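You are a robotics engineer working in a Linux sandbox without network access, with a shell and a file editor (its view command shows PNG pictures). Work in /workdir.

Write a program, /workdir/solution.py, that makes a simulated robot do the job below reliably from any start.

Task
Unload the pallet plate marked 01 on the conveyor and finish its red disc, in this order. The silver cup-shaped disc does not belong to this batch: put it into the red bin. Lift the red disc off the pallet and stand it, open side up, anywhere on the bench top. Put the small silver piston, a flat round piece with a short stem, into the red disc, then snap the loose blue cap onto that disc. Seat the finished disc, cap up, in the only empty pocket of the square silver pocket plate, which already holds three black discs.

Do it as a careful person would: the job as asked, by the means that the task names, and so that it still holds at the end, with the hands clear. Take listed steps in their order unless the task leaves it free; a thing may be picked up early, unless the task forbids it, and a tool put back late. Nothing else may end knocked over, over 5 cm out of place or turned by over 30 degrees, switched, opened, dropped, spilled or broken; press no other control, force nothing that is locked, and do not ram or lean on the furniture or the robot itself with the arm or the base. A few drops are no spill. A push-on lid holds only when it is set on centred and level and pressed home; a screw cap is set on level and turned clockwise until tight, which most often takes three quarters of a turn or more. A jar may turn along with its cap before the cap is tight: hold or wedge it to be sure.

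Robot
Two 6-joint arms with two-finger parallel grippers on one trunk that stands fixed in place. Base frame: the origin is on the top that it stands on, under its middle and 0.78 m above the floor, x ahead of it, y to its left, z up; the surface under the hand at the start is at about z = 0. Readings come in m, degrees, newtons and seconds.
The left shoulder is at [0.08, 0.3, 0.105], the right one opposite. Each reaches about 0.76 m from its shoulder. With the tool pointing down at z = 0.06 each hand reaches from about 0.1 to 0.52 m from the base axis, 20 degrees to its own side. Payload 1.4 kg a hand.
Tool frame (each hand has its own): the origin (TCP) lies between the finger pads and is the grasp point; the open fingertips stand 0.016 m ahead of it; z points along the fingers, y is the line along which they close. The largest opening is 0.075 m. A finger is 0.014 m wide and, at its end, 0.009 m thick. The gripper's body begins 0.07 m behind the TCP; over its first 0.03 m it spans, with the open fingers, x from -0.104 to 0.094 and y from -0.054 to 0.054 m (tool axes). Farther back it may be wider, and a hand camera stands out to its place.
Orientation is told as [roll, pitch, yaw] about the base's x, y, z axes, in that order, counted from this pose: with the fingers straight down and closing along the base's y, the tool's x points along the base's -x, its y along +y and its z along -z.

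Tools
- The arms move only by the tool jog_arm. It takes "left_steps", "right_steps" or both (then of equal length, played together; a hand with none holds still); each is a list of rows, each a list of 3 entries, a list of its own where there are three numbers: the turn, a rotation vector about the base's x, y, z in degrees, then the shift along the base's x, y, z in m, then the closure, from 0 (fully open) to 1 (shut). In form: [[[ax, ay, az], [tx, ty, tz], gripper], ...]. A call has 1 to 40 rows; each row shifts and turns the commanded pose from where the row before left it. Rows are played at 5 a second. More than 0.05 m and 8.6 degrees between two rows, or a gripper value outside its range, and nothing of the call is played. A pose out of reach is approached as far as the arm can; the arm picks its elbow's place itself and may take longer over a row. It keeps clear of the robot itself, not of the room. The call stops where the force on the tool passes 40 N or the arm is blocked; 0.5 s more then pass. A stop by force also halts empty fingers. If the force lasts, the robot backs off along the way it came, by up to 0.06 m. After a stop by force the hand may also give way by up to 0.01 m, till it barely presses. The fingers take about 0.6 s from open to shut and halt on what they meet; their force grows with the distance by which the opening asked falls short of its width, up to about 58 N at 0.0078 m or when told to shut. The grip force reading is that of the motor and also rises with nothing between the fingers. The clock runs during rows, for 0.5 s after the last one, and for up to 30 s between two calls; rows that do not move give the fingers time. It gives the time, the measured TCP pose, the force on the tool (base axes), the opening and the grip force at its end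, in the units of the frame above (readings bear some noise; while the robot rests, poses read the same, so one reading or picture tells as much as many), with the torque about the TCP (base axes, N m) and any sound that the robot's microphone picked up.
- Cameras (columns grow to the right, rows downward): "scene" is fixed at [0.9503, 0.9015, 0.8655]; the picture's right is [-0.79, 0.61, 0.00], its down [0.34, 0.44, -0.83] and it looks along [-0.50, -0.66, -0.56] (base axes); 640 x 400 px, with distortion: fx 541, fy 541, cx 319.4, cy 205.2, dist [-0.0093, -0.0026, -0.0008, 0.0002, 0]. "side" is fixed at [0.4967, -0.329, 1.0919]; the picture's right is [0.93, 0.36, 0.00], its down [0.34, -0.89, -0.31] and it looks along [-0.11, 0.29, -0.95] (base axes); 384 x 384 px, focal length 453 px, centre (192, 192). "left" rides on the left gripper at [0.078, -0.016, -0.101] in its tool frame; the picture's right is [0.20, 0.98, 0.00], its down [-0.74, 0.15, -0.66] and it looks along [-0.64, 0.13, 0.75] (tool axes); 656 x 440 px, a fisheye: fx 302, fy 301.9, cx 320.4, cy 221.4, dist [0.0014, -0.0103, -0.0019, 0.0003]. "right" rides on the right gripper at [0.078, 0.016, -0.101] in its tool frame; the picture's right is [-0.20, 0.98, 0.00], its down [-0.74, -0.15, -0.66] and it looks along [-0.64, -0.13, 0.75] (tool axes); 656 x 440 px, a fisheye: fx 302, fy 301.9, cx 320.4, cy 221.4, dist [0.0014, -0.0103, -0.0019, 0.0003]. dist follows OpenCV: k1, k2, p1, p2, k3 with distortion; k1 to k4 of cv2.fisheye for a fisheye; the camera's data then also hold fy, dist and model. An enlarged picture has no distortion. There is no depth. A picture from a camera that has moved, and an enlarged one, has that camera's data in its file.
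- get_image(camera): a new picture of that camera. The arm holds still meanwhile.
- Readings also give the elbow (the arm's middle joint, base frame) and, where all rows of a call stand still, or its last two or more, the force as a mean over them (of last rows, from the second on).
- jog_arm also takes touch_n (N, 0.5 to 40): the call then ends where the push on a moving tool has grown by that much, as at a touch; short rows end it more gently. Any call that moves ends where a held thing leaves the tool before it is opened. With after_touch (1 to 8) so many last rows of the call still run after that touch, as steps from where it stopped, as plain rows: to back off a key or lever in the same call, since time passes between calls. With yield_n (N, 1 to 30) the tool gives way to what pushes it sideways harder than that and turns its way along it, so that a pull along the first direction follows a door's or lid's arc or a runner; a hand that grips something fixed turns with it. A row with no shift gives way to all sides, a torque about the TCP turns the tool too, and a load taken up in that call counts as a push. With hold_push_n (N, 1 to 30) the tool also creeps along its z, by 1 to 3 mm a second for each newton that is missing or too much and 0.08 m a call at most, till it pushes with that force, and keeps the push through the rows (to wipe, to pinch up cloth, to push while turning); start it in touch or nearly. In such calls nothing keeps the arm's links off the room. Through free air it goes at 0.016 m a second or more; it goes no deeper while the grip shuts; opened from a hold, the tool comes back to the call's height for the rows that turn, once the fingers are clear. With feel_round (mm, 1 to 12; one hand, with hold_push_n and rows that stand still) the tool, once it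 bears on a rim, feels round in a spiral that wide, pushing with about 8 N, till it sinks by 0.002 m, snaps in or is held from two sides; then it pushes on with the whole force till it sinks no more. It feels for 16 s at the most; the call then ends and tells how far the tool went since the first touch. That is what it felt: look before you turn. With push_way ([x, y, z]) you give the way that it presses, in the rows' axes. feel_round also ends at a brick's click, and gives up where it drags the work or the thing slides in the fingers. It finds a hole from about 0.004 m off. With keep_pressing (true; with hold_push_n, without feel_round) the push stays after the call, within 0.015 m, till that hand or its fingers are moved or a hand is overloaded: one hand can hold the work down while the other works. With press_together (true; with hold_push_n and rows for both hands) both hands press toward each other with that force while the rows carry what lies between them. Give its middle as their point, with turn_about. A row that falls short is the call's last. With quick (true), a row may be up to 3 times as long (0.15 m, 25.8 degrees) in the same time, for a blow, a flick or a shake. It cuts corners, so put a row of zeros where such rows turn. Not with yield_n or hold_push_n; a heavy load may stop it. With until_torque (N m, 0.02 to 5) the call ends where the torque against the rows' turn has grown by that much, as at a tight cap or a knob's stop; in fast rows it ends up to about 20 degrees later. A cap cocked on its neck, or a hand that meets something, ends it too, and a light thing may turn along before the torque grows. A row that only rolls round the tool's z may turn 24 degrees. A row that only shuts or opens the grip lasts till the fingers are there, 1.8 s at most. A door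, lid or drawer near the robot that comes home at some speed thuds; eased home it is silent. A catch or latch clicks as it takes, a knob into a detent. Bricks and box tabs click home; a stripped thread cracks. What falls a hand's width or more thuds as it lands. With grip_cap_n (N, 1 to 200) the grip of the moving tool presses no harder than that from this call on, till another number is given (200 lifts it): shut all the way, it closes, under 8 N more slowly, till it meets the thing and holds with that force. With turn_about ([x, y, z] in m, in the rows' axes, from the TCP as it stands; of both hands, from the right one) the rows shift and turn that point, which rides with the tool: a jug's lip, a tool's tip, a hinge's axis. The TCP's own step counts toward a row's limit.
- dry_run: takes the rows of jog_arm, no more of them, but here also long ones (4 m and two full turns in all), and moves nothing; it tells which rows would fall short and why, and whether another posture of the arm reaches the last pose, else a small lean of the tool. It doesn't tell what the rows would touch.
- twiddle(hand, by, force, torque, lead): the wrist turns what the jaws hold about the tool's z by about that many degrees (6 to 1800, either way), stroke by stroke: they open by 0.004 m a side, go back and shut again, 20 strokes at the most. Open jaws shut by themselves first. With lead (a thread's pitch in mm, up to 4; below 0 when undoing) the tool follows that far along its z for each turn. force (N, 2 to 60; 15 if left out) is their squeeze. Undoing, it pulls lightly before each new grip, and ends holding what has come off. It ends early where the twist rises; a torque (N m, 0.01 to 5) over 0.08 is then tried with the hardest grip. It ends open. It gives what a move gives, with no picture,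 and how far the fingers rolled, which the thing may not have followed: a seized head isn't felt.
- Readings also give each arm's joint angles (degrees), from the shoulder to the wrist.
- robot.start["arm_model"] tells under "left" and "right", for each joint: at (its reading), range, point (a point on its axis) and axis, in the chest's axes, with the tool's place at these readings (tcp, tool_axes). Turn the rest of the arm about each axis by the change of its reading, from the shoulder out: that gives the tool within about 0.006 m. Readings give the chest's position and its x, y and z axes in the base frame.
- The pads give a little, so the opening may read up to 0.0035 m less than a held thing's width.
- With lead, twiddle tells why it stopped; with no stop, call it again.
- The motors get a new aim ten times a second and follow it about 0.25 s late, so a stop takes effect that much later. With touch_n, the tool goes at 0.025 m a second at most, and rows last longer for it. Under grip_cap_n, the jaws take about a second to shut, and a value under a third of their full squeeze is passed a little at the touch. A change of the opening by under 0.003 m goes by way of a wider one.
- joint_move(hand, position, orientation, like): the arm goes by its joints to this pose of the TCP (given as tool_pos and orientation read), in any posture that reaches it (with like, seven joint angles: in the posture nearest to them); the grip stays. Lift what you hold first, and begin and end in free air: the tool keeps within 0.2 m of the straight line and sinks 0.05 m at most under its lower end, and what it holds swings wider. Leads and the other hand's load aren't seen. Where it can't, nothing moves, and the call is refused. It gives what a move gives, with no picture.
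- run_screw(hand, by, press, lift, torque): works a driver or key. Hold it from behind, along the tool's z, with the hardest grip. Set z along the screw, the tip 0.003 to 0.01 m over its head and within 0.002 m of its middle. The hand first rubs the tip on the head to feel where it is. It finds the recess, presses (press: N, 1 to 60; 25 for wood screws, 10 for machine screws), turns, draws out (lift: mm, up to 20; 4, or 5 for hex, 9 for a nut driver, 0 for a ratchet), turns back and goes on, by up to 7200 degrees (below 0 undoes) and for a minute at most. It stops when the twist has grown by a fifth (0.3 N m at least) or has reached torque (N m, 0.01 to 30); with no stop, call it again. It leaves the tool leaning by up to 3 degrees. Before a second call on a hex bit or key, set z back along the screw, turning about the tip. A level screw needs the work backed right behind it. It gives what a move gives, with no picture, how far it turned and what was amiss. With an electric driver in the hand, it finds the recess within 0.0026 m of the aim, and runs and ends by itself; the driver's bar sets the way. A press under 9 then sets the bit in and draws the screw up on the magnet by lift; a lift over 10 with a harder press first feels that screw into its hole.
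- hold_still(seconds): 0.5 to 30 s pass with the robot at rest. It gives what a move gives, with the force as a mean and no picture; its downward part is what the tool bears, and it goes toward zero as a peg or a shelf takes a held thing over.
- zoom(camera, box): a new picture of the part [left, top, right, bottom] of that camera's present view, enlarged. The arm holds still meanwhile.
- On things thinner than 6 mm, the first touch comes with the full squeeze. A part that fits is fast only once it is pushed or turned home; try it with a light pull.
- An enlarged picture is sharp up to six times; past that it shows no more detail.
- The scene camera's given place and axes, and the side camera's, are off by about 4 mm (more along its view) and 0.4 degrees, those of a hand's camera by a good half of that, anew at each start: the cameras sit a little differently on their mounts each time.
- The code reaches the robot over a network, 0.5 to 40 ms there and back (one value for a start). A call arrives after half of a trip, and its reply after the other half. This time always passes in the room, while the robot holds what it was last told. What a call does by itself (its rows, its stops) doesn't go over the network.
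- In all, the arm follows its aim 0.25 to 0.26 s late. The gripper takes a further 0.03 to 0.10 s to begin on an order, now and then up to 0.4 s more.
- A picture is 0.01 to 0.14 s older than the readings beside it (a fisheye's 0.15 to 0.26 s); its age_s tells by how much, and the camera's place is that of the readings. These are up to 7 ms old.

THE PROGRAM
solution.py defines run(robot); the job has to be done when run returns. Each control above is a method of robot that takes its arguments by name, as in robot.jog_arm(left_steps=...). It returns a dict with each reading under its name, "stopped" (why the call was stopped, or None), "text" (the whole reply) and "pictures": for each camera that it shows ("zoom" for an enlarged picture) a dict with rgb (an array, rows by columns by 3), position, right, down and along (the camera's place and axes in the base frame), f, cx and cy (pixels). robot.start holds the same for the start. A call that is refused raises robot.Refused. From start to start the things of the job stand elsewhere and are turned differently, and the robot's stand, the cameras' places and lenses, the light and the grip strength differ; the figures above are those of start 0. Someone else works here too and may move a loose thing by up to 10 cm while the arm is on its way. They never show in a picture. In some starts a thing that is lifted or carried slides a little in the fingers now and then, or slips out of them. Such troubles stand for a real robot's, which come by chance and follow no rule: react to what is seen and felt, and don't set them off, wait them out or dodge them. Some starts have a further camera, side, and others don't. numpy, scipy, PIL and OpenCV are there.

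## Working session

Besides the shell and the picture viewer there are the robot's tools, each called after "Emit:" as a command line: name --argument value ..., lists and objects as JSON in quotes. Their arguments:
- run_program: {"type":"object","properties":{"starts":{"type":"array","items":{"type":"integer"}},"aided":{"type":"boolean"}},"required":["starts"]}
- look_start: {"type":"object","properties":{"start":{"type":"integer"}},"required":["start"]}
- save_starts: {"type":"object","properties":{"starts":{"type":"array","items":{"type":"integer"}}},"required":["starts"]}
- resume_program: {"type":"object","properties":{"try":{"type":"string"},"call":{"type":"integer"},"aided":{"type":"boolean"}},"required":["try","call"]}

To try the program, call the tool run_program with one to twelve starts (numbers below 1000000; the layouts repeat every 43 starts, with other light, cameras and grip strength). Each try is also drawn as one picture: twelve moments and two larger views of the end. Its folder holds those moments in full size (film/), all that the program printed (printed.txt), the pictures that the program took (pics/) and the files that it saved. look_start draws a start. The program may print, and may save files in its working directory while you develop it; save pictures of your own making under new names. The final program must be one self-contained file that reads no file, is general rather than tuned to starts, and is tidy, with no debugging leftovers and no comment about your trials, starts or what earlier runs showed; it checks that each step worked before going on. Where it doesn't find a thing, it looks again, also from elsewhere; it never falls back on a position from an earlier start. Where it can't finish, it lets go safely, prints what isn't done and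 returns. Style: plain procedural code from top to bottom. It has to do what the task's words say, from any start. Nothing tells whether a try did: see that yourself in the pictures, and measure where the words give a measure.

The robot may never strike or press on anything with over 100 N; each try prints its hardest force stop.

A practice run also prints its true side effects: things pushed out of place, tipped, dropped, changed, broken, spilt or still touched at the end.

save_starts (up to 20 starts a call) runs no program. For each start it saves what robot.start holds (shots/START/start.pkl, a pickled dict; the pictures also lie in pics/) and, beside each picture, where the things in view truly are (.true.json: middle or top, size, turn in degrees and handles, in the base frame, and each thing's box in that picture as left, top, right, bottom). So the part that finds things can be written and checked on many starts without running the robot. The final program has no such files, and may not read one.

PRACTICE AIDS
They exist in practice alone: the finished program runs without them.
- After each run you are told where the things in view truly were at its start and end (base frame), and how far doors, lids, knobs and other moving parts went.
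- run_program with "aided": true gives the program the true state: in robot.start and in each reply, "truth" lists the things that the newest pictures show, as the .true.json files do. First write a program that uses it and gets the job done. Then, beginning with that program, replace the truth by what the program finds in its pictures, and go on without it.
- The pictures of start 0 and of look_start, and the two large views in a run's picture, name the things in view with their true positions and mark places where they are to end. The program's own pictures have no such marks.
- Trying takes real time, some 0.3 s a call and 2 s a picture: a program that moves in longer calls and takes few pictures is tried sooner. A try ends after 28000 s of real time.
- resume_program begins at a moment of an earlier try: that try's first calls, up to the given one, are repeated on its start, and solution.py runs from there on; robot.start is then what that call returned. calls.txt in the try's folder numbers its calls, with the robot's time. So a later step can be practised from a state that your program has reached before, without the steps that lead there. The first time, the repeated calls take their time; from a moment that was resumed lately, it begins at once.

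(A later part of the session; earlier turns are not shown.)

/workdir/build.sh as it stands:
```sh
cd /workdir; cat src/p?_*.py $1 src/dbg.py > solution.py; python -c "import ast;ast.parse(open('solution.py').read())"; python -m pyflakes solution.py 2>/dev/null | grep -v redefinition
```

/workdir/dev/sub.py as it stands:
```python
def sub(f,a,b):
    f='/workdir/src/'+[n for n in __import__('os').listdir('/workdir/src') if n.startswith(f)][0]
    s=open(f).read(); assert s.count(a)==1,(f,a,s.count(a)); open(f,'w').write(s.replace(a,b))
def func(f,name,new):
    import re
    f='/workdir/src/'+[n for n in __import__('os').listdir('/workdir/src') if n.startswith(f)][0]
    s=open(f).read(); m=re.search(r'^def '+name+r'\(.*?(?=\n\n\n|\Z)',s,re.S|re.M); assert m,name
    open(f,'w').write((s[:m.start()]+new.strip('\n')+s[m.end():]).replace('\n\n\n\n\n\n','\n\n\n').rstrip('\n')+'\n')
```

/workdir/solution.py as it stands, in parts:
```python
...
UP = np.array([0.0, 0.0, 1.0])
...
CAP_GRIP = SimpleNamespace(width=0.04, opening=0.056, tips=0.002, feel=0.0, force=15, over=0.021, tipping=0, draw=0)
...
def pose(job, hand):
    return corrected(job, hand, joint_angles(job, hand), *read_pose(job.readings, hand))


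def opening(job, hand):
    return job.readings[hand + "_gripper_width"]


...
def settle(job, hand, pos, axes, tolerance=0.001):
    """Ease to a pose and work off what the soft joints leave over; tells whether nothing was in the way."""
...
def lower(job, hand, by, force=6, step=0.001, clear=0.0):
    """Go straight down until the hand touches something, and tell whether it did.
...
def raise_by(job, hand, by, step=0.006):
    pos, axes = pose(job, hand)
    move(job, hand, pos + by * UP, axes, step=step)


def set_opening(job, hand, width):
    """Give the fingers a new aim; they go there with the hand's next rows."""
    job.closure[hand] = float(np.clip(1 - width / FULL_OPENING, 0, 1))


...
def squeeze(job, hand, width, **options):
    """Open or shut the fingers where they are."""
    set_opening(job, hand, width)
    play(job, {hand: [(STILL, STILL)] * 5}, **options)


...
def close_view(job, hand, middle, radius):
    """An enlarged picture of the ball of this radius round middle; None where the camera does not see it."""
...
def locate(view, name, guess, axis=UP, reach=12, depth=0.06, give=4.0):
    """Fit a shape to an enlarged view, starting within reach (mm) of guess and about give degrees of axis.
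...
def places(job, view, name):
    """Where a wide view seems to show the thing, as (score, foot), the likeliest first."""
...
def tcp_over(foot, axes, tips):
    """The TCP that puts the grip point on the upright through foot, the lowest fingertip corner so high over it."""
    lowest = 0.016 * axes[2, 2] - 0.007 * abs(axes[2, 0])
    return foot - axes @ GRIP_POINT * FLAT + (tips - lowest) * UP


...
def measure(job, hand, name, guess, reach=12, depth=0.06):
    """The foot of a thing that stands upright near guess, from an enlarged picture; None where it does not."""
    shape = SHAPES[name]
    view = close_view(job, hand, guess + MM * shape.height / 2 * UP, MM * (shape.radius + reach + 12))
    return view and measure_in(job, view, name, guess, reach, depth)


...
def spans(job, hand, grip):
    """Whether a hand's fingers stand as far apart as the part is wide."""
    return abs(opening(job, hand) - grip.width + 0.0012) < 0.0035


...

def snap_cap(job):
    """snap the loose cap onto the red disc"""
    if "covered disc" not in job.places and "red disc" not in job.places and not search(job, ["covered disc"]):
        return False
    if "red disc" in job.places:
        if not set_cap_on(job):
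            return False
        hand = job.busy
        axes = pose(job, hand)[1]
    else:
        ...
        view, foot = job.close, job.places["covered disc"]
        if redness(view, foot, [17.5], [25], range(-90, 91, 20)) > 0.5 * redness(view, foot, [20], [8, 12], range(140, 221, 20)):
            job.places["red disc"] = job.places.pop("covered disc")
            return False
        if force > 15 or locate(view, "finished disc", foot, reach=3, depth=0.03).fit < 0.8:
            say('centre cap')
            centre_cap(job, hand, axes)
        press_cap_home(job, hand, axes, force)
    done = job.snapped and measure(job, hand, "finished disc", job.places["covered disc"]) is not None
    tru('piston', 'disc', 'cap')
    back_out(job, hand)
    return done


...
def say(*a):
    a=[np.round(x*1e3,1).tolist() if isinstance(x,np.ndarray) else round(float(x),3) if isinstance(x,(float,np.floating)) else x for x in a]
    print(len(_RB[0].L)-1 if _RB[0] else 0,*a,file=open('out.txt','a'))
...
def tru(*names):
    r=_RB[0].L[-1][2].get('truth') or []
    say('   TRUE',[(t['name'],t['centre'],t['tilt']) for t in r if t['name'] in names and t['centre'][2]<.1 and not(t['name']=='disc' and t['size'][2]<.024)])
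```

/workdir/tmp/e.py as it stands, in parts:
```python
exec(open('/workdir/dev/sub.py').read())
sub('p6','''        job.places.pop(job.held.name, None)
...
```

```bash
cd /workdir && cat src/p0_head.py; grep -n "def tcp_over" -A14 src/*.py; grep -n "^SHAPES" -B25 -A28 src/p2_see.py; grep -n "^def measure" -A26 src/p5_find.py
```

```text
"""Unload pallet 01, finish its red disc and seat it in the pocket plate.

The arms' readings are off by some degrees, so every thing is measured with the
camera of the hand that is about to handle it, and every sighting of an upright
thing also refines that arm's joint offsets. Lengths are in m unless a name or a
table says mm.
"""
from types import SimpleNamespace

import cv2
import numpy as np
from scipy import ndimage
from scipy.optimize import least_squares, minimize
from scipy.spatial.transform import Rotation

MM = 1e-3
UP = np.array([0.0, 0.0, 1.0])
FLAT = np.array([1.0, 1.0, 0.0])
STILL = np.zeros(3)
HANDS = ("left", "right")
OUTWARD = {"left": 1, "right": -1}
FULL_OPENING = 0.075
TURNING_JOINTS = [0, 1, 3, 4, 5, 6]
OFFSET_SPREAD = np.array([0.6, 1.2, 1.2, 2.0, 2.0, 1.5])

LENS_ANGLE = 1.07
# Cuts through a finger, generous enough to mask it in pictures: z, front x, back x, thickness (mm).
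FINGER_COVER = [(18, -8, 9, 5), (-12, -32, 9, 11), (-60, -80, 10, 30), (-70, -106, 10, 36)]

# The outline of the shut fingers as their camera sees it, on the tool's plane x = 0: z and half width (mm).
FINGER_OUTLINE = [(-30, 17.5), (-5, 7.2), (25.3, 2.0)]
# The shifts square to its view of them by which a camera may be off its given place.
CAMERA_SHIFTS = MM * np.mgrid[-7:7.1:0.25, -7:7.1:0.25].reshape(2, -1).T @ [[0, 1, 0], [0.85, 0, 0.53]]

CELL = 0.004
CELLS = np.stack(np.meshgrid(np.arange(-0.1, 0.8, CELL), np.arange(-0.9, 0.9, CELL), [0.0], indexing="ij"), -1)[:, :, 0]

PALLET_SEAT, OFF_BENCH = 0.149, 0.009
PLATE_TOP, POCKET_FLOOR, POCKET_PITCH = 0.015, 0.008, 0.066
BIN_PROFILE, BIN_HALF_WIDTH = [(-0.075, 0), (-0.075, 0.05), (0, 0.05), (0.075, 0.025), (0.075, 0)], 0.05
SEAT_PITCH = 0.126

GRIP_POINT = np.array([0.0, 0.0, 0.011])
# Cuts through a finger: z, front x, thickness (mm).
FINGER_CUTS = [(16, -8, 9), (4, -24, 10), (-12, -38, 11), (-24, -48, 15), (-36, -59, 20), (-48, -75, 25), (-58, -106, 30)]
# The rest of the hand, camera and wrist: x, z, half width (mm).
BODY_CUTS = [(-106, -68, 52), (-106, -92, 52), (-50, -68, 52), (10, -68, 52), (10, -92, 52), (-100, -110, 30),
             (-73, -150, 30), (-130, -170, 30), (45, -100, 25), (77, -110, 34), (92, -94, 34), (104, -110, 34)]
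# The pallet, the conveyor, its control box and its emergency stop, from the middle of the pallet's near seats:
# (ahead, left, up) from and to.
CONVEYOR_BOXES = [((-0.028, -0.09, 0.135), (0.09, 0.09, 0.154)), ((-0.012, -0.14, 0.085), (0.09, 1.0, 0.145)),
                  ((-0.16, 0.316, -0.05), (-0.045, 0.535, 0.062)), ((-0.095, 0.33, 0), (-0.055, 0.372, 0.09))]
ARM_FOOT_BOX = (-0.042, -0.102, -0.05), (0.042, 0.102, 0.066)
LOW_CLUTTER, TALL_CLUTTER = 0.055, 0.09
HOVER = 0.105

# How each part is taken: its width, the opening to come in with, the fingertips' height over its foot,
# the height of what they feel for first (if anything) and the grip force; then, at the seat that it goes to,
# its foot's height over the seat's foot, the degrees by which it is tipped to go in and how far it is drawn back.
DISC_GRIP = SimpleNamespace(width=0.04, opening=0.062, tips=0.011, feel=None, force=25, over=0, tipping=0, draw=0)
PISTON_GRIP = SimpleNamespace(width=0.0074, opening=0.017, tips=0.0075, feel=0.006, force=50, over=0.02, tipping=21, draw=0.025)
CAP_GRIP = SimpleNamespace(width=0.04, opening=0.056, tips=0.002, feel=0.0, force=15, over=0.021, tipping=0, draw=0)
FINISHED_GRIP = SimpleNamespace(width=0.04, opening=0.056, tips=0.013, feel=None, force=25, over=0.004, tipping=12, draw=0.01)

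# The moves that level the piston in the bore: degrees turned and mm drawn toward the arm.
LEVELLING = [(0, 0), (0, 1), (0, 4), (0, 4), (3, 3), (3, 2), (3, 2), (3, 2), (3, 2), (3, 2), (3, 1)]

# Round a thing's own place, so much of what the pictures show as not bare is no obstacle.
CLEARED = {"piston": 0.021, "cap": 0.028, "bin": 0.06, "pocket": 0.06, "red disc": 0.045, "covered disc": 0.045,
           "finished disc": 0.045, "silver disc": 0.045}
# Farther from the robot's middle than this stand the other stations, which have parts of a like shape.
WORK_RADIUS = 0.68
LEAST_FIT = {"piston": 0.6, "pocket": 0.6, "silver disc": 0.6, "silver disc on the pallet": 0.6}
ALL_TILTS, MIDDLE_TILTS, SMALL_TILTS = range(-25, 56, 5), range(5, 36, 5), range(5, 26, 5)
SOME_RISK, MOST_RISK = 0.6, 1.8
GUARD_FORCE = 14
TRIES = 6
# For each look round: the bearings of the left and the right hand, and their tilt.
SWEEPS = [(-55, -30, 14), (-10, 25, 14), (25, 60, 14), (-5, 50, -8), (-55, -40, -8), (-35, -5, 14), (-80, -65, 14),
          (40, 5, -8), (55, 85, 14)]
src/p4_plan.py:52:def tcp_over(foot, axes, tips):
src/p4_plan.py-53-    """The TCP that puts the grip point on the upright through foot, the lowest fingertip corner so high over it."""
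src/p4_plan.py-54-    lowest = 0.016 * axes[2, 2] - 0.007 * abs(axes[2, 0])
src/p4_plan.py-55-    return foot - axes @ GRIP_POINT * FLAT + (tips - lowest) * UP
src/p4_plan.py-56-
src/p4_plan.py-57-
src/p4_plan.py-58-def facing(axes):
src/p4_plan.py-59-    """The level direction in which a hand faces."""
src/p4_plan.py-60-    return unit(np.cross(axes[:, 1], UP))
src/p4_plan.py-61-
src/p4_plan.py-62-
src/p4_plan.py-63-def tilt_of(axes):
src/p4_plan.py-64-    return np.degrees(np.arcsin(axes[:, 2] @ facing(axes)))
src/p4_plan.py-65-
src/p4_plan.py-66-
197-
198-def round_shape(radius, height, level, arcs, sides=()):
199-    """Edge points of a turned part, in mm from the middle of its foot, which stands at level (m).
200-
201-    An arc is (radius, height, from, to, rounding, step), its angles counted from the side that
202-    faces the camera; a side is (radius, from, to, step). step is how the picture's channels
203-    change across that edge, going outward.
204-    """
205-    rows = [(r, z, np.radians(angle), 0, rounding, *step) for r, z, first, last, rounding, step in arcs
206-            for angle in np.linspace(first, last, max(4, int((last - first) * r / 80)))]
207-    rows += [(r, z, 0, side, 0, *step) for r, low, high, step in sides
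208-             for side in (1, -1) for z in np.arange(low, high, 1.5)]
209-    return SimpleNamespace(radius=radius, height=height, level=level, edges=np.array(rows))
210-
211-
212-def plain_cylinder(height):
213-    arcs = [(19, 1, -80, 80, 1, ANY), (19, height - 1, 100, 260, 1, ANY), (19.6, height - 0.4, -70, 70, 0, ANY)]
214-    return round_shape(20, height, 0, arcs, [(19.95, 3, height - 2, ANY)])
215-
216-
217-ANY, RED, BLUE, DARK, LIGHT = (0, 0, 0), (0, -1, 0), (0, 0.7, -0.7), (1, 0, 0), (-1, 0, 0)
218-RED_FOOT, RED_WALL = (19, 1, -80, 80, 1, RED), (19.95, 3, 23, RED)
219-CAP_TOP = [(19, 28, 100, 260, 1, BLUE), (19.95, 25.1, -70, 70, 0, BLUE)]
220-RED_TOP = [(19, 24, 100, 260, 1, RED), (16, 24, -70, 70, -1, DARK)]
221-SILVER_TOP = [(19, 24, 95, 265, 1, ANY), (16, 24, -70, 70, -1, ANY)]
222:SHAPES = {
223-    "red disc": round_shape(20, 25, 0, [RED_FOOT] + RED_TOP, [RED_WALL]),
224-    "red disc on the pallet": round_shape(20, 25, PALLET_SEAT, RED_TOP, [(19.95, 7, 23, RED)]),
225-    "finished disc": round_shape(20, 29, 0, [RED_FOOT] + CAP_TOP, [RED_WALL]),
226-    "seated disc": round_shape(20, 29, POCKET_FLOOR, CAP_TOP, [(19.95, 10, 23, RED)]),
227-    "covered disc": round_shape(20, 29, 0, [RED_FOOT], [(19.95, 3, 20, RED)]),
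228-    "silver disc": plain_cylinder(25),
229-    "tipped silver disc": plain_cylinder(25),
230-    "tipped red disc": plain_cylinder(25),
231-    "tipped finished disc": plain_cylinder(29),
232-    "silver disc on the pallet": round_shape(20, 25, PALLET_SEAT, SILVER_TOP + [(22, 4, -80, 80, 0, ANY)], [(19.95, 7, 23, ANY)]),
233-    "cap": round_shape(20, 8, 0, [(19.95, 4.2, -80, 80, 0, BLUE), (19, 7, 100, 260, 1, BLUE)]),
234-    "piston": round_shape(15, 16, 0, [(13.75, 3.1, -90, 90, 1, DARK), (14.45, 3.8, -70, 70, 0, LIGHT),
235-                                      (13.45, 5.1, 110, 250, 1, ANY)], [(3.7, 8, 15, ANY)]),
236-    "piston from above": round_shape(15, 16, 0, [(13.45, 5.1, -180, 176, 1, ANY), (3.2, 15.5, -180, 150, 0.5, ANY)]),
237-    "black disc": round_shape(20, 22, POCKET_FLOOR, [(20, 7, -80, 80, 0, DARK), (19, 23, 100, 260, 1, DARK)],
238-                              [(19.95, 9, 20, DARK)]),
239-    "pocket": round_shape(22, 7, POCKET_FLOOR, [(21.5, 6, -180, 176, 0, ANY)]),
240-}
241-
242-
243-def outline(view, edges, foot, axis):
244-    """Pixels of a shape's edge points, and their outward normals, for one foot or for many."""
245-    radius, height, angle, side, rounding = edges[:, :5].T[..., None]
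246-    foot = foot[..., None, :]
247-    toward = view.eye - foot - ((view.eye - foot) @ axis)[..., None] * axis
248-    angle = angle + side * np.arccos(np.minimum(1, MM * radius / np.linalg.norm(toward, axis=-1, keepdims=True)))
249-    toward = unit(toward)
250-    sideways = np.cross(axis, toward)
5:def measure(job, hand, name, guess, reach=12, depth=0.06):
6-    """The foot of a thing that stands upright near guess, from an enlarged picture; None where it does not."""
7-    shape = SHAPES[name]
8-    view = close_view(job, hand, guess + MM * shape.height / 2 * UP, MM * (shape.radius + reach + 12))
9-    return view and measure_in(job, view, name, guess, reach, depth)
10-
11-
12:def measure_in(job, view, name, guess, reach=12, depth=0.06):
13-    shape = SHAPES[name]
14-    if job.held and job.held.hand == view.hand:
15-        hide_held(job, view)
16-    form = "piston from above" if name == "piston" and lean(unit(view.eye - guess)) < 25 else name
17-    flat = form in ("pocket", "piston from above")
18-    sighting = locate(view, form, guess, reach=reach, depth=depth, give=1 if flat else 4)
19-    sight_line = sighting.foot - view.eye
20-    if 0.4 < sighting.fit < 0.9 and not flat:
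21-        slope = np.clip((shape.level - sighting.foot[2]) / apart(sight_line, STILL), -0.18, 0.18)
22-        again = locate(view, name, sighting.foot, unit(UP + slope * unit(sight_line * FLAT)), reach=4, depth=0.03)
23-        sighting = max(sighting, again, key=lambda one: one.fit)
24-    show(view, name, sighting, guess)
25-    if not plausible(job, view, name, sighting):
26-        return None
27-    if flat:
28-        # A soft rim tells its distance poorly, so its known height counts too: the more, the steeper the view.
29-        look = unit(sight_line)
30-        sighting.foot += look * look[2] * (shape.level - sighting.foot[2]) / (look[2] ** 2 + 0.25)
31-    elif not propped(job, view, name, sighting):
32-        axis_noise = 4.0 if name in ("piston", "covered disc") else 0.7 if sighting.fit > 0.9 else 2.0
33-        calibrate(job, view, sighting, shape.level, axis_noise)
34-    job.places[name], job.close = sighting.foot, view
35-    job.tipped.pop(name, None)
36-    say('     ->', sighting.foot, 'offset', job.offset[view.hand].round(1).tolist())
37-    return sighting.foot
38-
--
71:def measure_tipped(job, hand, name, guess):
72-    """The place under the middle of a disc that lies on its side or its open end; its axis goes into job.tipped."""
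73-    form, middle = "tipped " + name, guess + 0.017 * UP
74-    half, view = MM * SHAPES[form].height / 2, close_view(job, hand, middle, 0.048)
75-    if not view:
76-        return None
77-    middle = view.eye + (middle - view.eye) * (view.eye[2] - 0.018) / (view.eye[2] - middle[2])
78-    ways = [UP] + [heading(bearing(view.eye - guess) + turn) for turn in range(-82, 83, 15)]
79-    fits = [locate(view, form, middle - half * axis, axis, reach=22, depth=0.09, give=15) for axis in ways]
80-    fits = sorted(fits, key=lambda one: one.fit)[-3:]
81-    for _ in range(2):
82-        fits += [locate(view, form, one.foot, one.axis, reach=4, give=15) for one in fits[-3:]]
83-    fits = [one for one in fits if min(lean(one.axis), abs(lean(one.axis) - 90)) < 9
84-            and abs((one.foot + half * one.axis)[2] - 0.017) < 0.016]
85-    best = max(fits, key=lambda one: one.fit, default=None)
86-    if not best or best.fit < 0.65:
87-        return None
88-    middle = best.foot + half * best.axis
89-    show(view, form, best, guess, name)
90-    if name == "silver disc" and not shows_silver(view, middle):
91-        return None
92-    reversed_end = shows_base(view, best.foot, best.axis, SHAPES[form].height)
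93-    say('   face', reversed_end, lean(best.axis))
94-    if lean(best.axis) < 45 and (not reversed_end or name == "silver disc"):
95-        return measure_in(job, view, name, best.foot, reach=4, depth=0.03)
96-    job.tipped[name] = -best.axis if reversed_end else best.axis
97-    job.places[name] = middle * FLAT
```

```bash
cd /workdir && cp -r src src_062 && python - <<'E'
exec(open('/workdir/dev/sub.py').read())
sub('p7','''def snap_cap(job):
''','''def cap_holds(job, hand, axes):
    """Lift the cap a little by its rim alone, and tell whether the disc comes along."""
    foot = job.places["covered disc"]
    set_opening(job, hand, CAP_GRIP.opening)
    settle(job, hand, tcp_over(foot, axes, 0.04), axes)
    settle(job, hand, tcp_over(foot, axes, 0.0255), axes, 0.0006)
    squeeze(job, hand, 0, grip_cap_n=CAP_GRIP.force)
    say('rim', opening(job, hand), pose(job, hand)[0] - tcp_over(foot, axes, 0.0255))
    raise_by(job, hand, 0.012, step=0.003)
    view = close_view(job, hand, foot + 0.022 * UP, 0.044)
    holds = spans(job, hand, CAP_GRIP) and locate(view, "finished disc", foot + 0.01 * UP, reach=6, depth=0.03).fit > 0.8
    say('holds', holds, opening(job, hand), locate(view, "finished disc", foot + 0.01 * UP, reach=6, depth=0.03).fit)
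    tru('piston', 'disc', 'cap')
    lower(job, hand, 0.018, clear=0.006)
    squeeze(job, hand, CAP_GRIP.opening)
    raise_by(job, hand, 0.035)
    return holds


def snap_cap(job):
''')
sub('p7','''    done = job.snapped and measure(job, hand, "finished disc", job.places["covered disc"]) is not None
''','''    if not job.snapped and measure(job, hand, "covered disc", job.places["covered disc"]) is not None:
        job.snapped = cap_holds(job, hand, axes)
    done = job.snapped and measure(job, hand, "finished disc", job.places["covered disc"]) is not None
''')
E
cat > tmp/deaf.py <<'E'


_play, _set = play, set_cap_on
_heard = [False]
def play(job, rows, **options):
    was = job.snapped
    reply = _play(job, rows, **options)
    if job.snapped and not was:
        say('SNAP-UNHEARD'); _heard[0] = True
    job.snapped = was
    return reply
def set_cap_on(job):
    ok = _set(job)
    if ok:
        hand = job.busy; axes = pose(job, hand)[1]
        if measure(job, hand, "covered disc", job.places["covered disc"]) is not None:
            say('EARLY PULL; truly snapped', _heard[0])
            cap_holds(job, hand, axes)
    return ok
E
sh build.sh tmp/deaf.py; wc -l solution.py
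```

```text
1909 solution.py
```

Emit:
run_program --starts '[154,155,156,157,158,159]' --aided true

```text
start 154: the program ran to its end; ended at 695 s after 372 calls; force stops 0; side effects: none; picture: runs/063_start154/film.png
truly, at the start (base frame, m): disc middle [0.564, -0.015, 0.161], turned 0.0 degrees; rejects bin middle [0.318, -0.359, 0.025], turned 178.0 degrees; disc middle [0.564, 0.111, 0.161], turned 0.0 degrees; work bench top [0.225, 0.4, 0.0], turned 0.0 degrees; piston middle [0.357, 0.055, 0.008], turned -21.0 degrees; silver plate second pocket top [0.347, -0.021, 0.008], turned 0.0 degrees; conveyor stop button middle [0.432, 0.399, 0.06], slid to -0.0 (shut 0.0, open 0.004); emergency stop middle [0.49, 0.399, 0.081], slid to 0.0 (shut 0.0, open 0.008); conveyor start button middle [0.432, 0.438, 0.06], slid to -0.0 (shut 0.0, open 0.004); belt speed dial middle [0.441, 0.485, 0.064], turned to 0.0 degrees (shut -45.0, open 45.0); cap middle [0.25, -0.214, 0.004], turned 0.0 degrees; parts scale middle [0.588, -0.35, 0.009], turned 0.0 degrees; disc middle [0.413, -0.087, 0.019], turned 0.0 degrees; disc middle [0.347, -0.087, 0.019], turned 0.0 degrees; destination switch middle [0.443, 0.553, 0.064], turned to -45.0 degrees (shut -45.0, open 45.0); pocket plate middle [0.38, -0.054, 0.008], turned 0.0 degrees
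truly, at the end (base frame, m): disc middle [0.318, -0.36, 0.016], turned -13.0 degrees; rejects bin middle [0.318, -0.359, 0.025], turned 178.0 degrees; disc middle [0.346, -0.022, 0.021], turned -71.0 degrees; work bench top [0.225, 0.4, 0.0], turned 0.0 degrees; piston middle [0.346, -0.022, 0.021], turned -103.0 degrees; silver plate second pocket top [0.347, -0.021, 0.008], turned 0.0 degrees; disc tray middle [0.265, 0.55, 0.008], turned 0.0 degrees; conveyor start button middle [0.432, 0.438, 0.06], slid to -0.0 (shut 0.0, open 0.004); conveyor stop button middle [0.432, 0.399, 0.06], slid to -0.0 (shut 0.0, open 0.004); belt speed dial middle [0.441, 0.485, 0.064], turned to 0.0 degrees (shut -45.0, open 45.0); destination switch middle [0.443, 0.553, 0.064], turned to -45.0 degrees (shut -45.0, open 45.0); emergency stop middle [0.49, 0.399, 0.081], slid to 0.0 (shut 0.0, open 0.008); main switch middle [0.496, 0.553, 0.064], turned to 90.0 degrees (shut 0.0, open 90.0); pallet gate middle [0.471, 0.65, 0.135], slid to 0.0 (shut 0.0, open 0.024); disc middle [0.347, -0.087, 0.019], turned 0.0 degrees; parts scale middle [0.588, -0.35, 0.009], turned 0.0 degrees
truly, parts that move: conveyor stop button slides from 0 (shut) to 4 (open) mm: -0 at the start, -0 to -0 on the way, -0 at the end; emergency stop slides from 0 (shut) to 8 (open) mm: 0 at the start, 0 to 0 on the way, 0 at the end; conveyor start button slides from 0 (shut) to 4 (open) mm: -0 at the start, -0 to -0 on the way, -0 at the end; belt speed dial turns from -45 (shut) to 45 (open) degrees: 0 at the start, 0 to 0 on the way, 0 at the end; destination switch turns from -45 (shut) to 45 (open) degrees: -45 at the start, -45 to -45 on the way, -45 at the end; parts scale tare button slides from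 0 (shut) to 2 (open) mm: -0 at the start, -0 to -0 on the way, -0 at the end; pallet gate slides from 0 (shut) to 24 (open) mm: 0 at the start, 0 to 0 on the way, 0 at the end; main switch turns from 0 (shut) to 90 (open) degrees: 90 at the start, 90 to 90 on the way, 90 at the end
Slipped from the fingers: silver disc
Trying again: put the silver disc into the red bin

start 155: the program ran to its end; ended at 315 s after 142 calls; force stops 8, the hardest at 50 N; side effects: none; picture: runs/063_start155/film.png
truly, at the start (base frame, m): disc middle [0.564, -0.065, 0.161], turned 0.0 degrees; rejects bin middle [0.465, -0.227, 0.025], turned -169.0 degrees; disc middle [0.564, 0.061, 0.161], turned 0.0 degrees; work bench top [0.225, 0.35, 0.0], turned 0.0 degrees; piston middle [0.278, 0.121, 0.008], turned 153.0 degrees; silver plate second pocket top [0.347, 0.041, 0.008], turned 0.0 degrees; conveyor stop button middle [0.432, 0.349, 0.06], slid to -0.0 (shut 0.0, open 0.004); emergency stop middle [0.49, 0.349, 0.081], slid to 0.0 (shut 0.0, open 0.008); conveyor start button middle [0.432, 0.388, 0.06], slid to -0.0 (shut 0.0, open 0.004); belt speed dial middle [0.441, 0.435, 0.064], turned to 0.0 degrees (shut -45.0, open 45.0); destination switch middle [0.443, 0.503, 0.064], turned to -45.0 degrees (shut -45.0, open 45.0); main switch middle [0.496, 0.503, 0.064], turned to 90.0 degrees (shut 0.0, open 90.0); cap middle [0.25, -0.152, 0.004], turned 0.0 degrees; parts scale middle [0.588, -0.4, 0.009], turned 0.0 degrees; disc tray middle [0.265, 0.5, 0.008], turned 0.0 degrees; cap middle [0.413, 0.041, 0.031], turned 0.0 degrees
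truly, at the end (base frame, m): disc middle [0.54, 0.02, 0.013], turned -161.0 degrees; rejects bin middle [0.465, -0.227, 0.025], turned -169.0 degrees; disc middle [0.569, 0.07, 0.161], turned -14.0 degrees; work bench top [0.225, 0.35, 0.0], turned 0.0 degrees; piston middle [0.278, 0.121, 0.008], turned 153.0 degrees; silver plate second pocket top [0.347, 0.041, 0.008], turned 0.0 degrees; disc tray middle [0.265, 0.5, 0.008], turned 0.0 degrees; belt speed dial middle [0.441, 0.435, 0.064], turned to 0.0 degrees (shut -45.0, open 45.0); conveyor start button middle [0.432, 0.388, 0.06], slid to -0.0 (shut 0.0, open 0.004); destination switch middle [0.443, 0.503, 0.064], turned to -45.0 degrees (shut -45.0, open 45.0); conveyor stop button middle [0.432, 0.349, 0.06], slid to -0.0 (shut 0.0, open 0.004); pallet gate middle [0.471, 0.6, 0.135], slid to 0.0 (shut 0.0, open 0.024); emergency stop middle [0.49, 0.349, 0.081], slid to 0.0 (shut 0.0, open 0.008); main switch middle [0.496, 0.503, 0.064], turned to 90.0 degrees (shut 0.0, open 90.0); measure button middle [0.336, 0.71, 0.027], slid to -0.0 (shut 0.0, open 0.004); cap middle [0.25, -0.152, 0.004], turned 0.0 degrees
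truly, parts that move: conveyor stop button slides from 0 (shut) to 4 (open) mm: -0 at the start, -0 to -0 on the way, -0 at the end; emergency stop slides from 0 (shut) to 8 (open) mm: 0 at the start, 0 to 0 on the way, 0 at the end; conveyor start button slides from 0 (shut) to 4 (open) mm: -0 at the start, -0 to -0 on the way, -0 at the end; belt speed dial turns from -45 (shut) to 45 (open) degrees: 0 at the start, 0 to 0 on the way, 0 at the end; destination switch turns from -45 (shut) to 45 (open) degrees: -45 at the start, -45 to -45 on the way, -45 at the end; main switch turns from 0 (shut) to 90 (open) degrees: 90 at the start, 90 to 90 on the way, 90 at the end; pallet gate slides from 0 (shut) to 24 (open) mm: 0 at the start, 0 to 0 on the way, 0 at the end; measure button slides from 0 (shut) to 4 (open) mm: -0 at the start, -0 to -0 on the way, -0 at the end
Slipped from the fingers: silver disc
Trying again: put the silver disc into the red bin
Trying again: put the silver disc into the red bin
Trying again: put the silver disc into the red bin
Trying again: put the silver disc into the red bin
Trying again: put the silver disc into the red bin
Not done: put the silver disc into the red bin
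Not done: stand the red disc on the bench
Not done: put the piston into the red disc
Not done: snap the loose cap onto the red disc
Not done: seat the finished disc in the empty pocket

start 156: the program ran to its end; ended at 442 s after 285 calls; force stops 0; side effects: none; picture: runs/063_start156/film.png
truly, at the start (base frame, m): disc middle [0.564, -0.365, 0.161], turned 0.0 degrees; rejects bin middle [0.186, -0.616, 0.025], turned -124.0 degrees; disc middle [0.564, -0.239, 0.161], turned 0.0 degrees; work bench top [0.225, 0.05, 0.0], turned 0.0 degrees; piston middle [0.221, -0.058, 0.008], turned 180.0 degrees; silver plate second pocket top [0.289, -0.227, 0.008], turned 0.0 degrees; pallet gate middle [0.471, 0.3, 0.135], slid to 0.0 (shut 0.0, open 0.024); destination switch middle [0.443, 0.203, 0.064], turned to -45.0 degrees (shut -45.0, open 45.0); main switch middle [0.496, 0.203, 0.064], turned to 90.0 degrees (shut 0.0, open 90.0); measure button middle [0.336, 0.41, 0.027], slid to -0.0 (shut 0.0, open 0.004); cap middle [0.192, -0.42, 0.004], turned 0.0 degrees; belt speed dial middle [0.441, 0.135, 0.064], turned to 0.0 degrees (shut -45.0, open 45.0); disc tray middle [0.265, 0.2, 0.008], turned 0.0 degrees; conveyor start button middle [0.432, 0.088, 0.06], slid to -0.0 (shut 0.0, open 0.004); conveyor stop button middle [0.432, 0.049, 0.06], slid to -0.0 (shut 0.0, open 0.004); emergency stop middle [0.49, 0.049, 0.081], slid to 0.0 (shut 0.0, open 0.008)
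truly, at the end (base frame, m): disc middle [0.185, -0.622, 0.016], turned -64.0 degrees; rejects bin middle [0.188, -0.617, 0.025], turned -124.0 degrees; disc middle [0.287, -0.228, 0.021], turned 5.0 degrees; work bench top [0.225, 0.05, 0.0], turned 0.0 degrees; piston middle [0.287, -0.228, 0.021], turned 134.0 degrees; silver plate second pocket top [0.289, -0.227, 0.008], turned 0.0 degrees; measure button middle [0.336, 0.41, 0.027], slid to -0.0 (shut 0.0, open 0.004); press ram middle [0.4, 0.6, 0.195], slid to 0.0 (shut 0.0, open 0.066); disc middle [0.289, -0.293, 0.019], turned 0.0 degrees; disc middle [0.355, -0.293, 0.019], turned 0.0 degrees; press lever middle [0.435, 0.555, 0.32], turned to -0.0 degrees (shut 0.0, open 90.0); cap middle [0.287, -0.228, 0.033], turned 4.0 degrees; pocket plate middle [0.322, -0.26, 0.008], turned 0.0 degrees; pallet gate middle [0.471, 0.3, 0.135], slid to 0.0 (shut 0.0, open 0.024); cap middle [0.355, -0.227, 0.031], turned 0.0 degrees; disc middle [0.355, -0.227, 0.019], turned 0.0 degrees
truly, parts that move: pallet gate slides from 0 (shut) to 24 (open) mm: 0 at the start, 0 to 0 on the way, 0 at the end; destination switch turns from -45 (shut) to 45 (open) degrees: -45 at the start, -45 to -45 on the way, -45 at the end; main switch turns from 0 (shut) to 90 (open) degrees: 90 at the start, 90 to 90 on the way, 90 at the end; measure button slides from 0 (shut) to 4 (open) mm: -0 at the start, -0 to -0 on the way, -0 at the end; belt speed dial turns from -45 (shut) to 45 (open) degrees: 0 at the start, 0 to 0 on the way, 0 at the end; conveyor start button slides from 0 (shut) to 4 (open) mm: -0 at the start, -0 to -0 on the way, -0 at the end; conveyor stop button slides from 0 (shut) to 4 (open) mm: -0 at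 the start, -0 to -0 on the way, -0 at the end; emergency stop slides from 0 (shut) to 8 (open) mm: 0 at the start, 0 to 0 on the way, 0 at the end

start 157: the program ran to its end; ended at 418 s after 265 calls; force stops 1, the hardest at 40 N; side effects: none; picture: runs/063_start157/film.png
truly, at the start (base frame, m): disc middle [0.564, -0.015, 0.161], turned 0.0 degrees; rejects bin middle [0.405, -0.27, 0.025], turned 131.0 degrees; disc middle [0.564, 0.111, 0.161], turned 0.0 degrees; work bench top [0.225, 0.4, 0.0], turned 0.0 degrees; piston middle [0.318, 0.094, 0.008], turned 139.0 degrees; silver plate second pocket top [0.347, 0.021, 0.008], turned 0.0 degrees; conveyor stop button middle [0.432, 0.399, 0.06], slid to -0.0 (shut 0.0, open 0.004); emergency stop middle [0.49, 0.399, 0.081], slid to 0.0 (shut 0.0, open 0.008); conveyor start button middle [0.432, 0.438, 0.06], slid to -0.0 (shut 0.0, open 0.004); belt speed dial middle [0.441, 0.485, 0.064], turned to 0.0 degrees (shut -45.0, open 45.0); parts scale middle [0.588, -0.35, 0.009], turned 0.0 degrees; cap middle [0.25, -0.172, 0.004], turned 0.0 degrees; destination switch middle [0.443, 0.553, 0.064], turned to -45.0 degrees (shut -45.0, open 45.0); disc middle [0.413, -0.045, 0.019], turned 0.0 degrees; disc middle [0.347, -0.045, 0.019], turned 0.0 degrees; main switch middle [0.496, 0.553, 0.064], turned to 90.0 degrees (shut 0.0, open 90.0)
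truly, at the end (base frame, m): disc middle [0.402, -0.265, 0.016], turned -56.0 degrees; rejects bin middle [0.405, -0.27, 0.025], turned 131.0 degrees; disc middle [0.346, 0.022, 0.021], turned -30.0 degrees; work bench top [0.225, 0.4, 0.0], turned 0.0 degrees; piston middle [0.346, 0.023, 0.021], turned 119.0 degrees; silver plate second pocket top [0.347, 0.021, 0.008], turned 0.0 degrees; disc tray middle [0.265, 0.55, 0.008], turned 0.0 degrees; conveyor start button middle [0.432, 0.438, 0.06], slid to -0.0 (shut 0.0, open 0.004); conveyor stop button middle [0.432, 0.399, 0.06], slid to -0.0 (shut 0.0, open 0.004); belt speed dial middle [0.441, 0.485, 0.064], turned to 0.0 degrees (shut -45.0, open 45.0); destination switch middle [0.443, 0.553, 0.064], turned to -45.0 degrees (shut -45.0, open 45.0); emergency stop middle [0.49, 0.399, 0.081], slid to 0.0 (shut 0.0, open 0.008); main switch middle [0.496, 0.553, 0.064], turned to 90.0 degrees (shut 0.0, open 90.0); pallet gate middle [0.471, 0.65, 0.135], slid to 0.0 (shut 0.0, open 0.024); parts scale middle [0.588, -0.35, 0.009], turned 0.0 degrees; parts scale tare button middle [0.64, -0.412, 0.019], slid to -0.0 (shut 0.0, open 0.002)
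truly, parts that move: conveyor stop button slides from 0 (shut) to 4 (open) mm: -0 at the start, -0 to -0 on the way, -0 at the end; emergency stop slides from 0 (shut) to 8 (open) mm: 0 at the start, 0 to 0 on the way, 0 at the end; conveyor start button slides from 0 (shut) to 4 (open) mm: -0 at the start, -0 to -0 on the way, -0 at the end; belt speed dial turns from -45 (shut) to 45 (open) degrees: 0 at the start, 0 to 0 on the way, 0 at the end; destination switch turns from -45 (shut) to 45 (open) degrees: -45 at the start, -45 to -45 on the way, -45 at the end; main switch turns from 0 (shut) to 90 (open) degrees: 90 at the start, 90 to 90 on the way, 90 at the end; parts scale tare button slides from 0 (shut) to 2 (open) mm: -0 at the start, -0 to -0 on the way, -0 at the end; pallet gate slides from 0 (shut) to 24 (open) mm: 0 at the start, 0 to 0 on the way, 0 at the end

start 158: the program ran to its end; ended at 772 s after 455 calls; force stops 0; side effects: none; picture: runs/063_start158/film.png
truly, at the start (base frame, m): disc middle [0.564, -0.065, 0.161], turned 0.0 degrees; rejects bin middle [0.419, -0.251, 0.025], turned 105.0 degrees; disc middle [0.564, 0.061, 0.161], turned 0.0 degrees; work bench top [0.225, 0.35, 0.0], turned 0.0 degrees; piston middle [0.426, 0.139, 0.008], turned -43.0 degrees; silver plate second pocket top [0.514, 0.073, 0.008], turned 0.0 degrees; conveyor stop button middle [0.432, 0.349, 0.06], slid to -0.0 (shut 0.0, open 0.004); emergency stop middle [0.49, 0.349, 0.081], slid to 0.0 (shut 0.0, open 0.008); conveyor start button middle [0.432, 0.388, 0.06], slid to -0.0 (shut 0.0, open 0.004); belt speed dial middle [0.441, 0.435, 0.064], turned to 0.0 degrees (shut -45.0, open 45.0); cap middle [0.417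, -0.12, 0.004], turned 0.0 degrees; destination switch middle [0.443, 0.503, 0.064], turned to -45.0 degrees (shut -45.0, open 45.0); main switch middle [0.496, 0.503, 0.064], turned to 90.0 degrees (shut 0.0, open 90.0); parts scale middle [0.588, -0.4, 0.009], turned 0.0 degrees; disc tray middle [0.265, 0.5, 0.008], turned 0.0 degrees; cap middle [0.58, 0.073, 0.031], turned 0.0 degrees
truly, at the end (base frame, m): disc middle [0.396, -0.246, 0.016], turned -26.0 degrees; rejects bin middle [0.419, -0.251, 0.025], turned 105.0 degrees; disc middle [0.51, 0.074, 0.021], turned 28.0 degrees; work bench top [0.225, 0.35, 0.0], turned 0.0 degrees; piston middle [0.51, 0.074, 0.021], turned -32.0 degrees; silver plate second pocket top [0.512, 0.074, 0.008], turned 0.0 degrees; disc tray middle [0.265, 0.5, 0.008], turned 0.0 degrees; belt speed dial middle [0.441, 0.435, 0.064], turned to 0.0 degrees (shut -45.0, open 45.0); conveyor start button middle [0.432, 0.388, 0.06], slid to -0.0 (shut 0.0, open 0.004); destination switch middle [0.443, 0.503, 0.064], turned to -45.0 degrees (shut -45.0, open 45.0); conveyor stop button middle [0.432, 0.349, 0.06], slid to -0.0 (shut 0.0, open 0.004); pallet gate middle [0.471, 0.6, 0.135], slid to 0.0 (shut 0.0, open 0.024); emergency stop middle [0.49, 0.349, 0.081], slid to 0.0 (shut 0.0, open 0.008); main switch middle [0.496, 0.503, 0.064], turned to 90.0 degrees (shut 0.0, open 90.0); parts scale middle [0.588, -0.4, 0.009], turned 0.0 degrees; parts scale tare button middle [0.64, -0.462, 0.019], slid to -0.0 (shut 0.0, open 0.002)
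truly, parts that move: conveyor stop button slides from 0 (shut) to 4 (open) mm: -0 at the start, -0 to -0 on the way, -0 at the end; emergency stop slides from 0 (shut) to 8 (open) mm: 0 at the start, 0 to 0 on the way, 0 at the end; conveyor start button slides from 0 (shut) to 4 (open) mm: -0 at the start, -0 to -0 on the way, -0 at the end; belt speed dial turns from -45 (shut) to 45 (open) degrees: 0 at the start, 0 to 0 on the way, 0 at the end; destination switch turns from -45 (shut) to 45 (open) degrees: -45 at the start, -45 to -45 on the way, -45 at the end; main switch turns from 0 (shut) to 90 (open) degrees: 90 at the start, 90 to 90 on the way, 90 at the end; parts scale tare button slides from 0 (shut) to 2 (open) mm: -0 at the start, -0 to -0 on the way, -0 at the end; pallet gate slides from 0 (shut) to 24 (open) mm: 0 at the start, 0 to 0 on the way, 0 at the end
Slipped from the fingers: piston
Trying again: put the piston into the red disc
Trying again: snap the loose cap onto the red disc
Trying again: snap the loose cap onto the red disc

start 159: the program ran to its end; ended at 455 s after 279 calls; force stops 0; side effects: none; picture: runs/063_start159/film.png
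truly, at the start (base frame, m): disc middle [0.564, -0.065, 0.161], turned 0.0 degrees; rejects bin middle [0.299, -0.34, 0.025], turned 73.0 degrees; disc middle [0.564, 0.061, 0.161], turned 0.0 degrees; work bench top [0.225, 0.35, 0.0], turned 0.0 degrees; piston middle [0.355, 0.267, 0.008], turned 67.0 degrees; silver plate second pocket top [0.347, 0.022, 0.008], turned 0.0 degrees; conveyor stop button middle [0.432, 0.349, 0.06], slid to -0.0 (shut 0.0, open 0.004); emergency stop middle [0.49, 0.349, 0.081], slid to 0.0 (shut 0.0, open 0.008); conveyor start button middle [0.432, 0.388, 0.06], slid to -0.0 (shut 0.0, open 0.004); belt speed dial middle [0.441, 0.435, 0.064], turned to 0.0 degrees (shut -45.0, open 45.0); destination switch middle [0.443, 0.503, 0.064], turned to -45.0 degrees (shut -45.0, open 45.0); cap middle [0.25, -0.171, 0.004], turned 0.0 degrees; main switch middle [0.496, 0.503, 0.064], turned to 90.0 degrees (shut 0.0, open 90.0); parts scale middle [0.588, -0.4, 0.009], turned 0.0 degrees; disc tray middle [0.265, 0.5, 0.008], turned 0.0 degrees; disc middle [0.413, -0.044, 0.019], turned 0.0 degrees
truly, at the end (base frame, m): disc middle [0.291, -0.338, 0.016], turned -20.0 degrees; rejects bin middle [0.299, -0.34, 0.025], turned 72.0 degrees; disc middle [0.346, 0.023, 0.021], turned 48.0 degrees; work bench top [0.225, 0.35, 0.0], turned 0.0 degrees; piston middle [0.346, 0.023, 0.021], turned 38.0 degrees; silver plate second pocket top [0.347, 0.022, 0.008], turned 0.0 degrees; disc tray middle [0.265, 0.5, 0.008], turned 0.0 degrees; conveyor start button middle [0.432, 0.388, 0.06], slid to -0.0 (shut 0.0, open 0.004); belt speed dial middle [0.441, 0.435, 0.064], turned to 0.0 degrees (shut -45.0, open 45.0); conveyor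 stop button middle [0.432, 0.349, 0.06], slid to -0.0 (shut 0.0, open 0.004); emergency stop middle [0.49, 0.349, 0.081], slid to 0.0 (shut 0.0, open 0.008); parts scale middle [0.588, -0.4, 0.009], turned 0.0 degrees; parts scale tare button middle [0.64, -0.462, 0.019], slid to -0.0 (shut 0.0, open 0.002)
truly, parts that move: conveyor stop button slides from 0 (shut) to 4 (open) mm: -0 at the start, -0 to -0 on the way, -0 at the end; emergency stop slides from 0 (shut) to 8 (open) mm: 0 at the start, 0 to 0 on the way, 0 at the end; conveyor start button slides from 0 (shut) to 4 (open) mm: -0 at the start, -0 to -0 on the way, -0 at the end; belt speed dial turns from -45 (shut) to 45 (open) degrees: 0 at the start, 0 to 0 on the way, 0 at the end; destination switch turns from -45 (shut) to 45 (open) degrees: -45 at the start, -45 to -45 on the way, -45 at the end; main switch turns from 0 (shut) to 90 (open) degrees: 90 at the start, 90 to 90 on the way, 90 at the end; pallet gate slides from 0 (shut) to 24 (open) mm: 0 at the start, 0 to 0 on the way, 0 at the end; measure button slides from 0 (shut) to 4 (open) mm: -0 at the start, -0 to -0 on the way, -0 at the end
Trying again: put the piston into the red disc
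```

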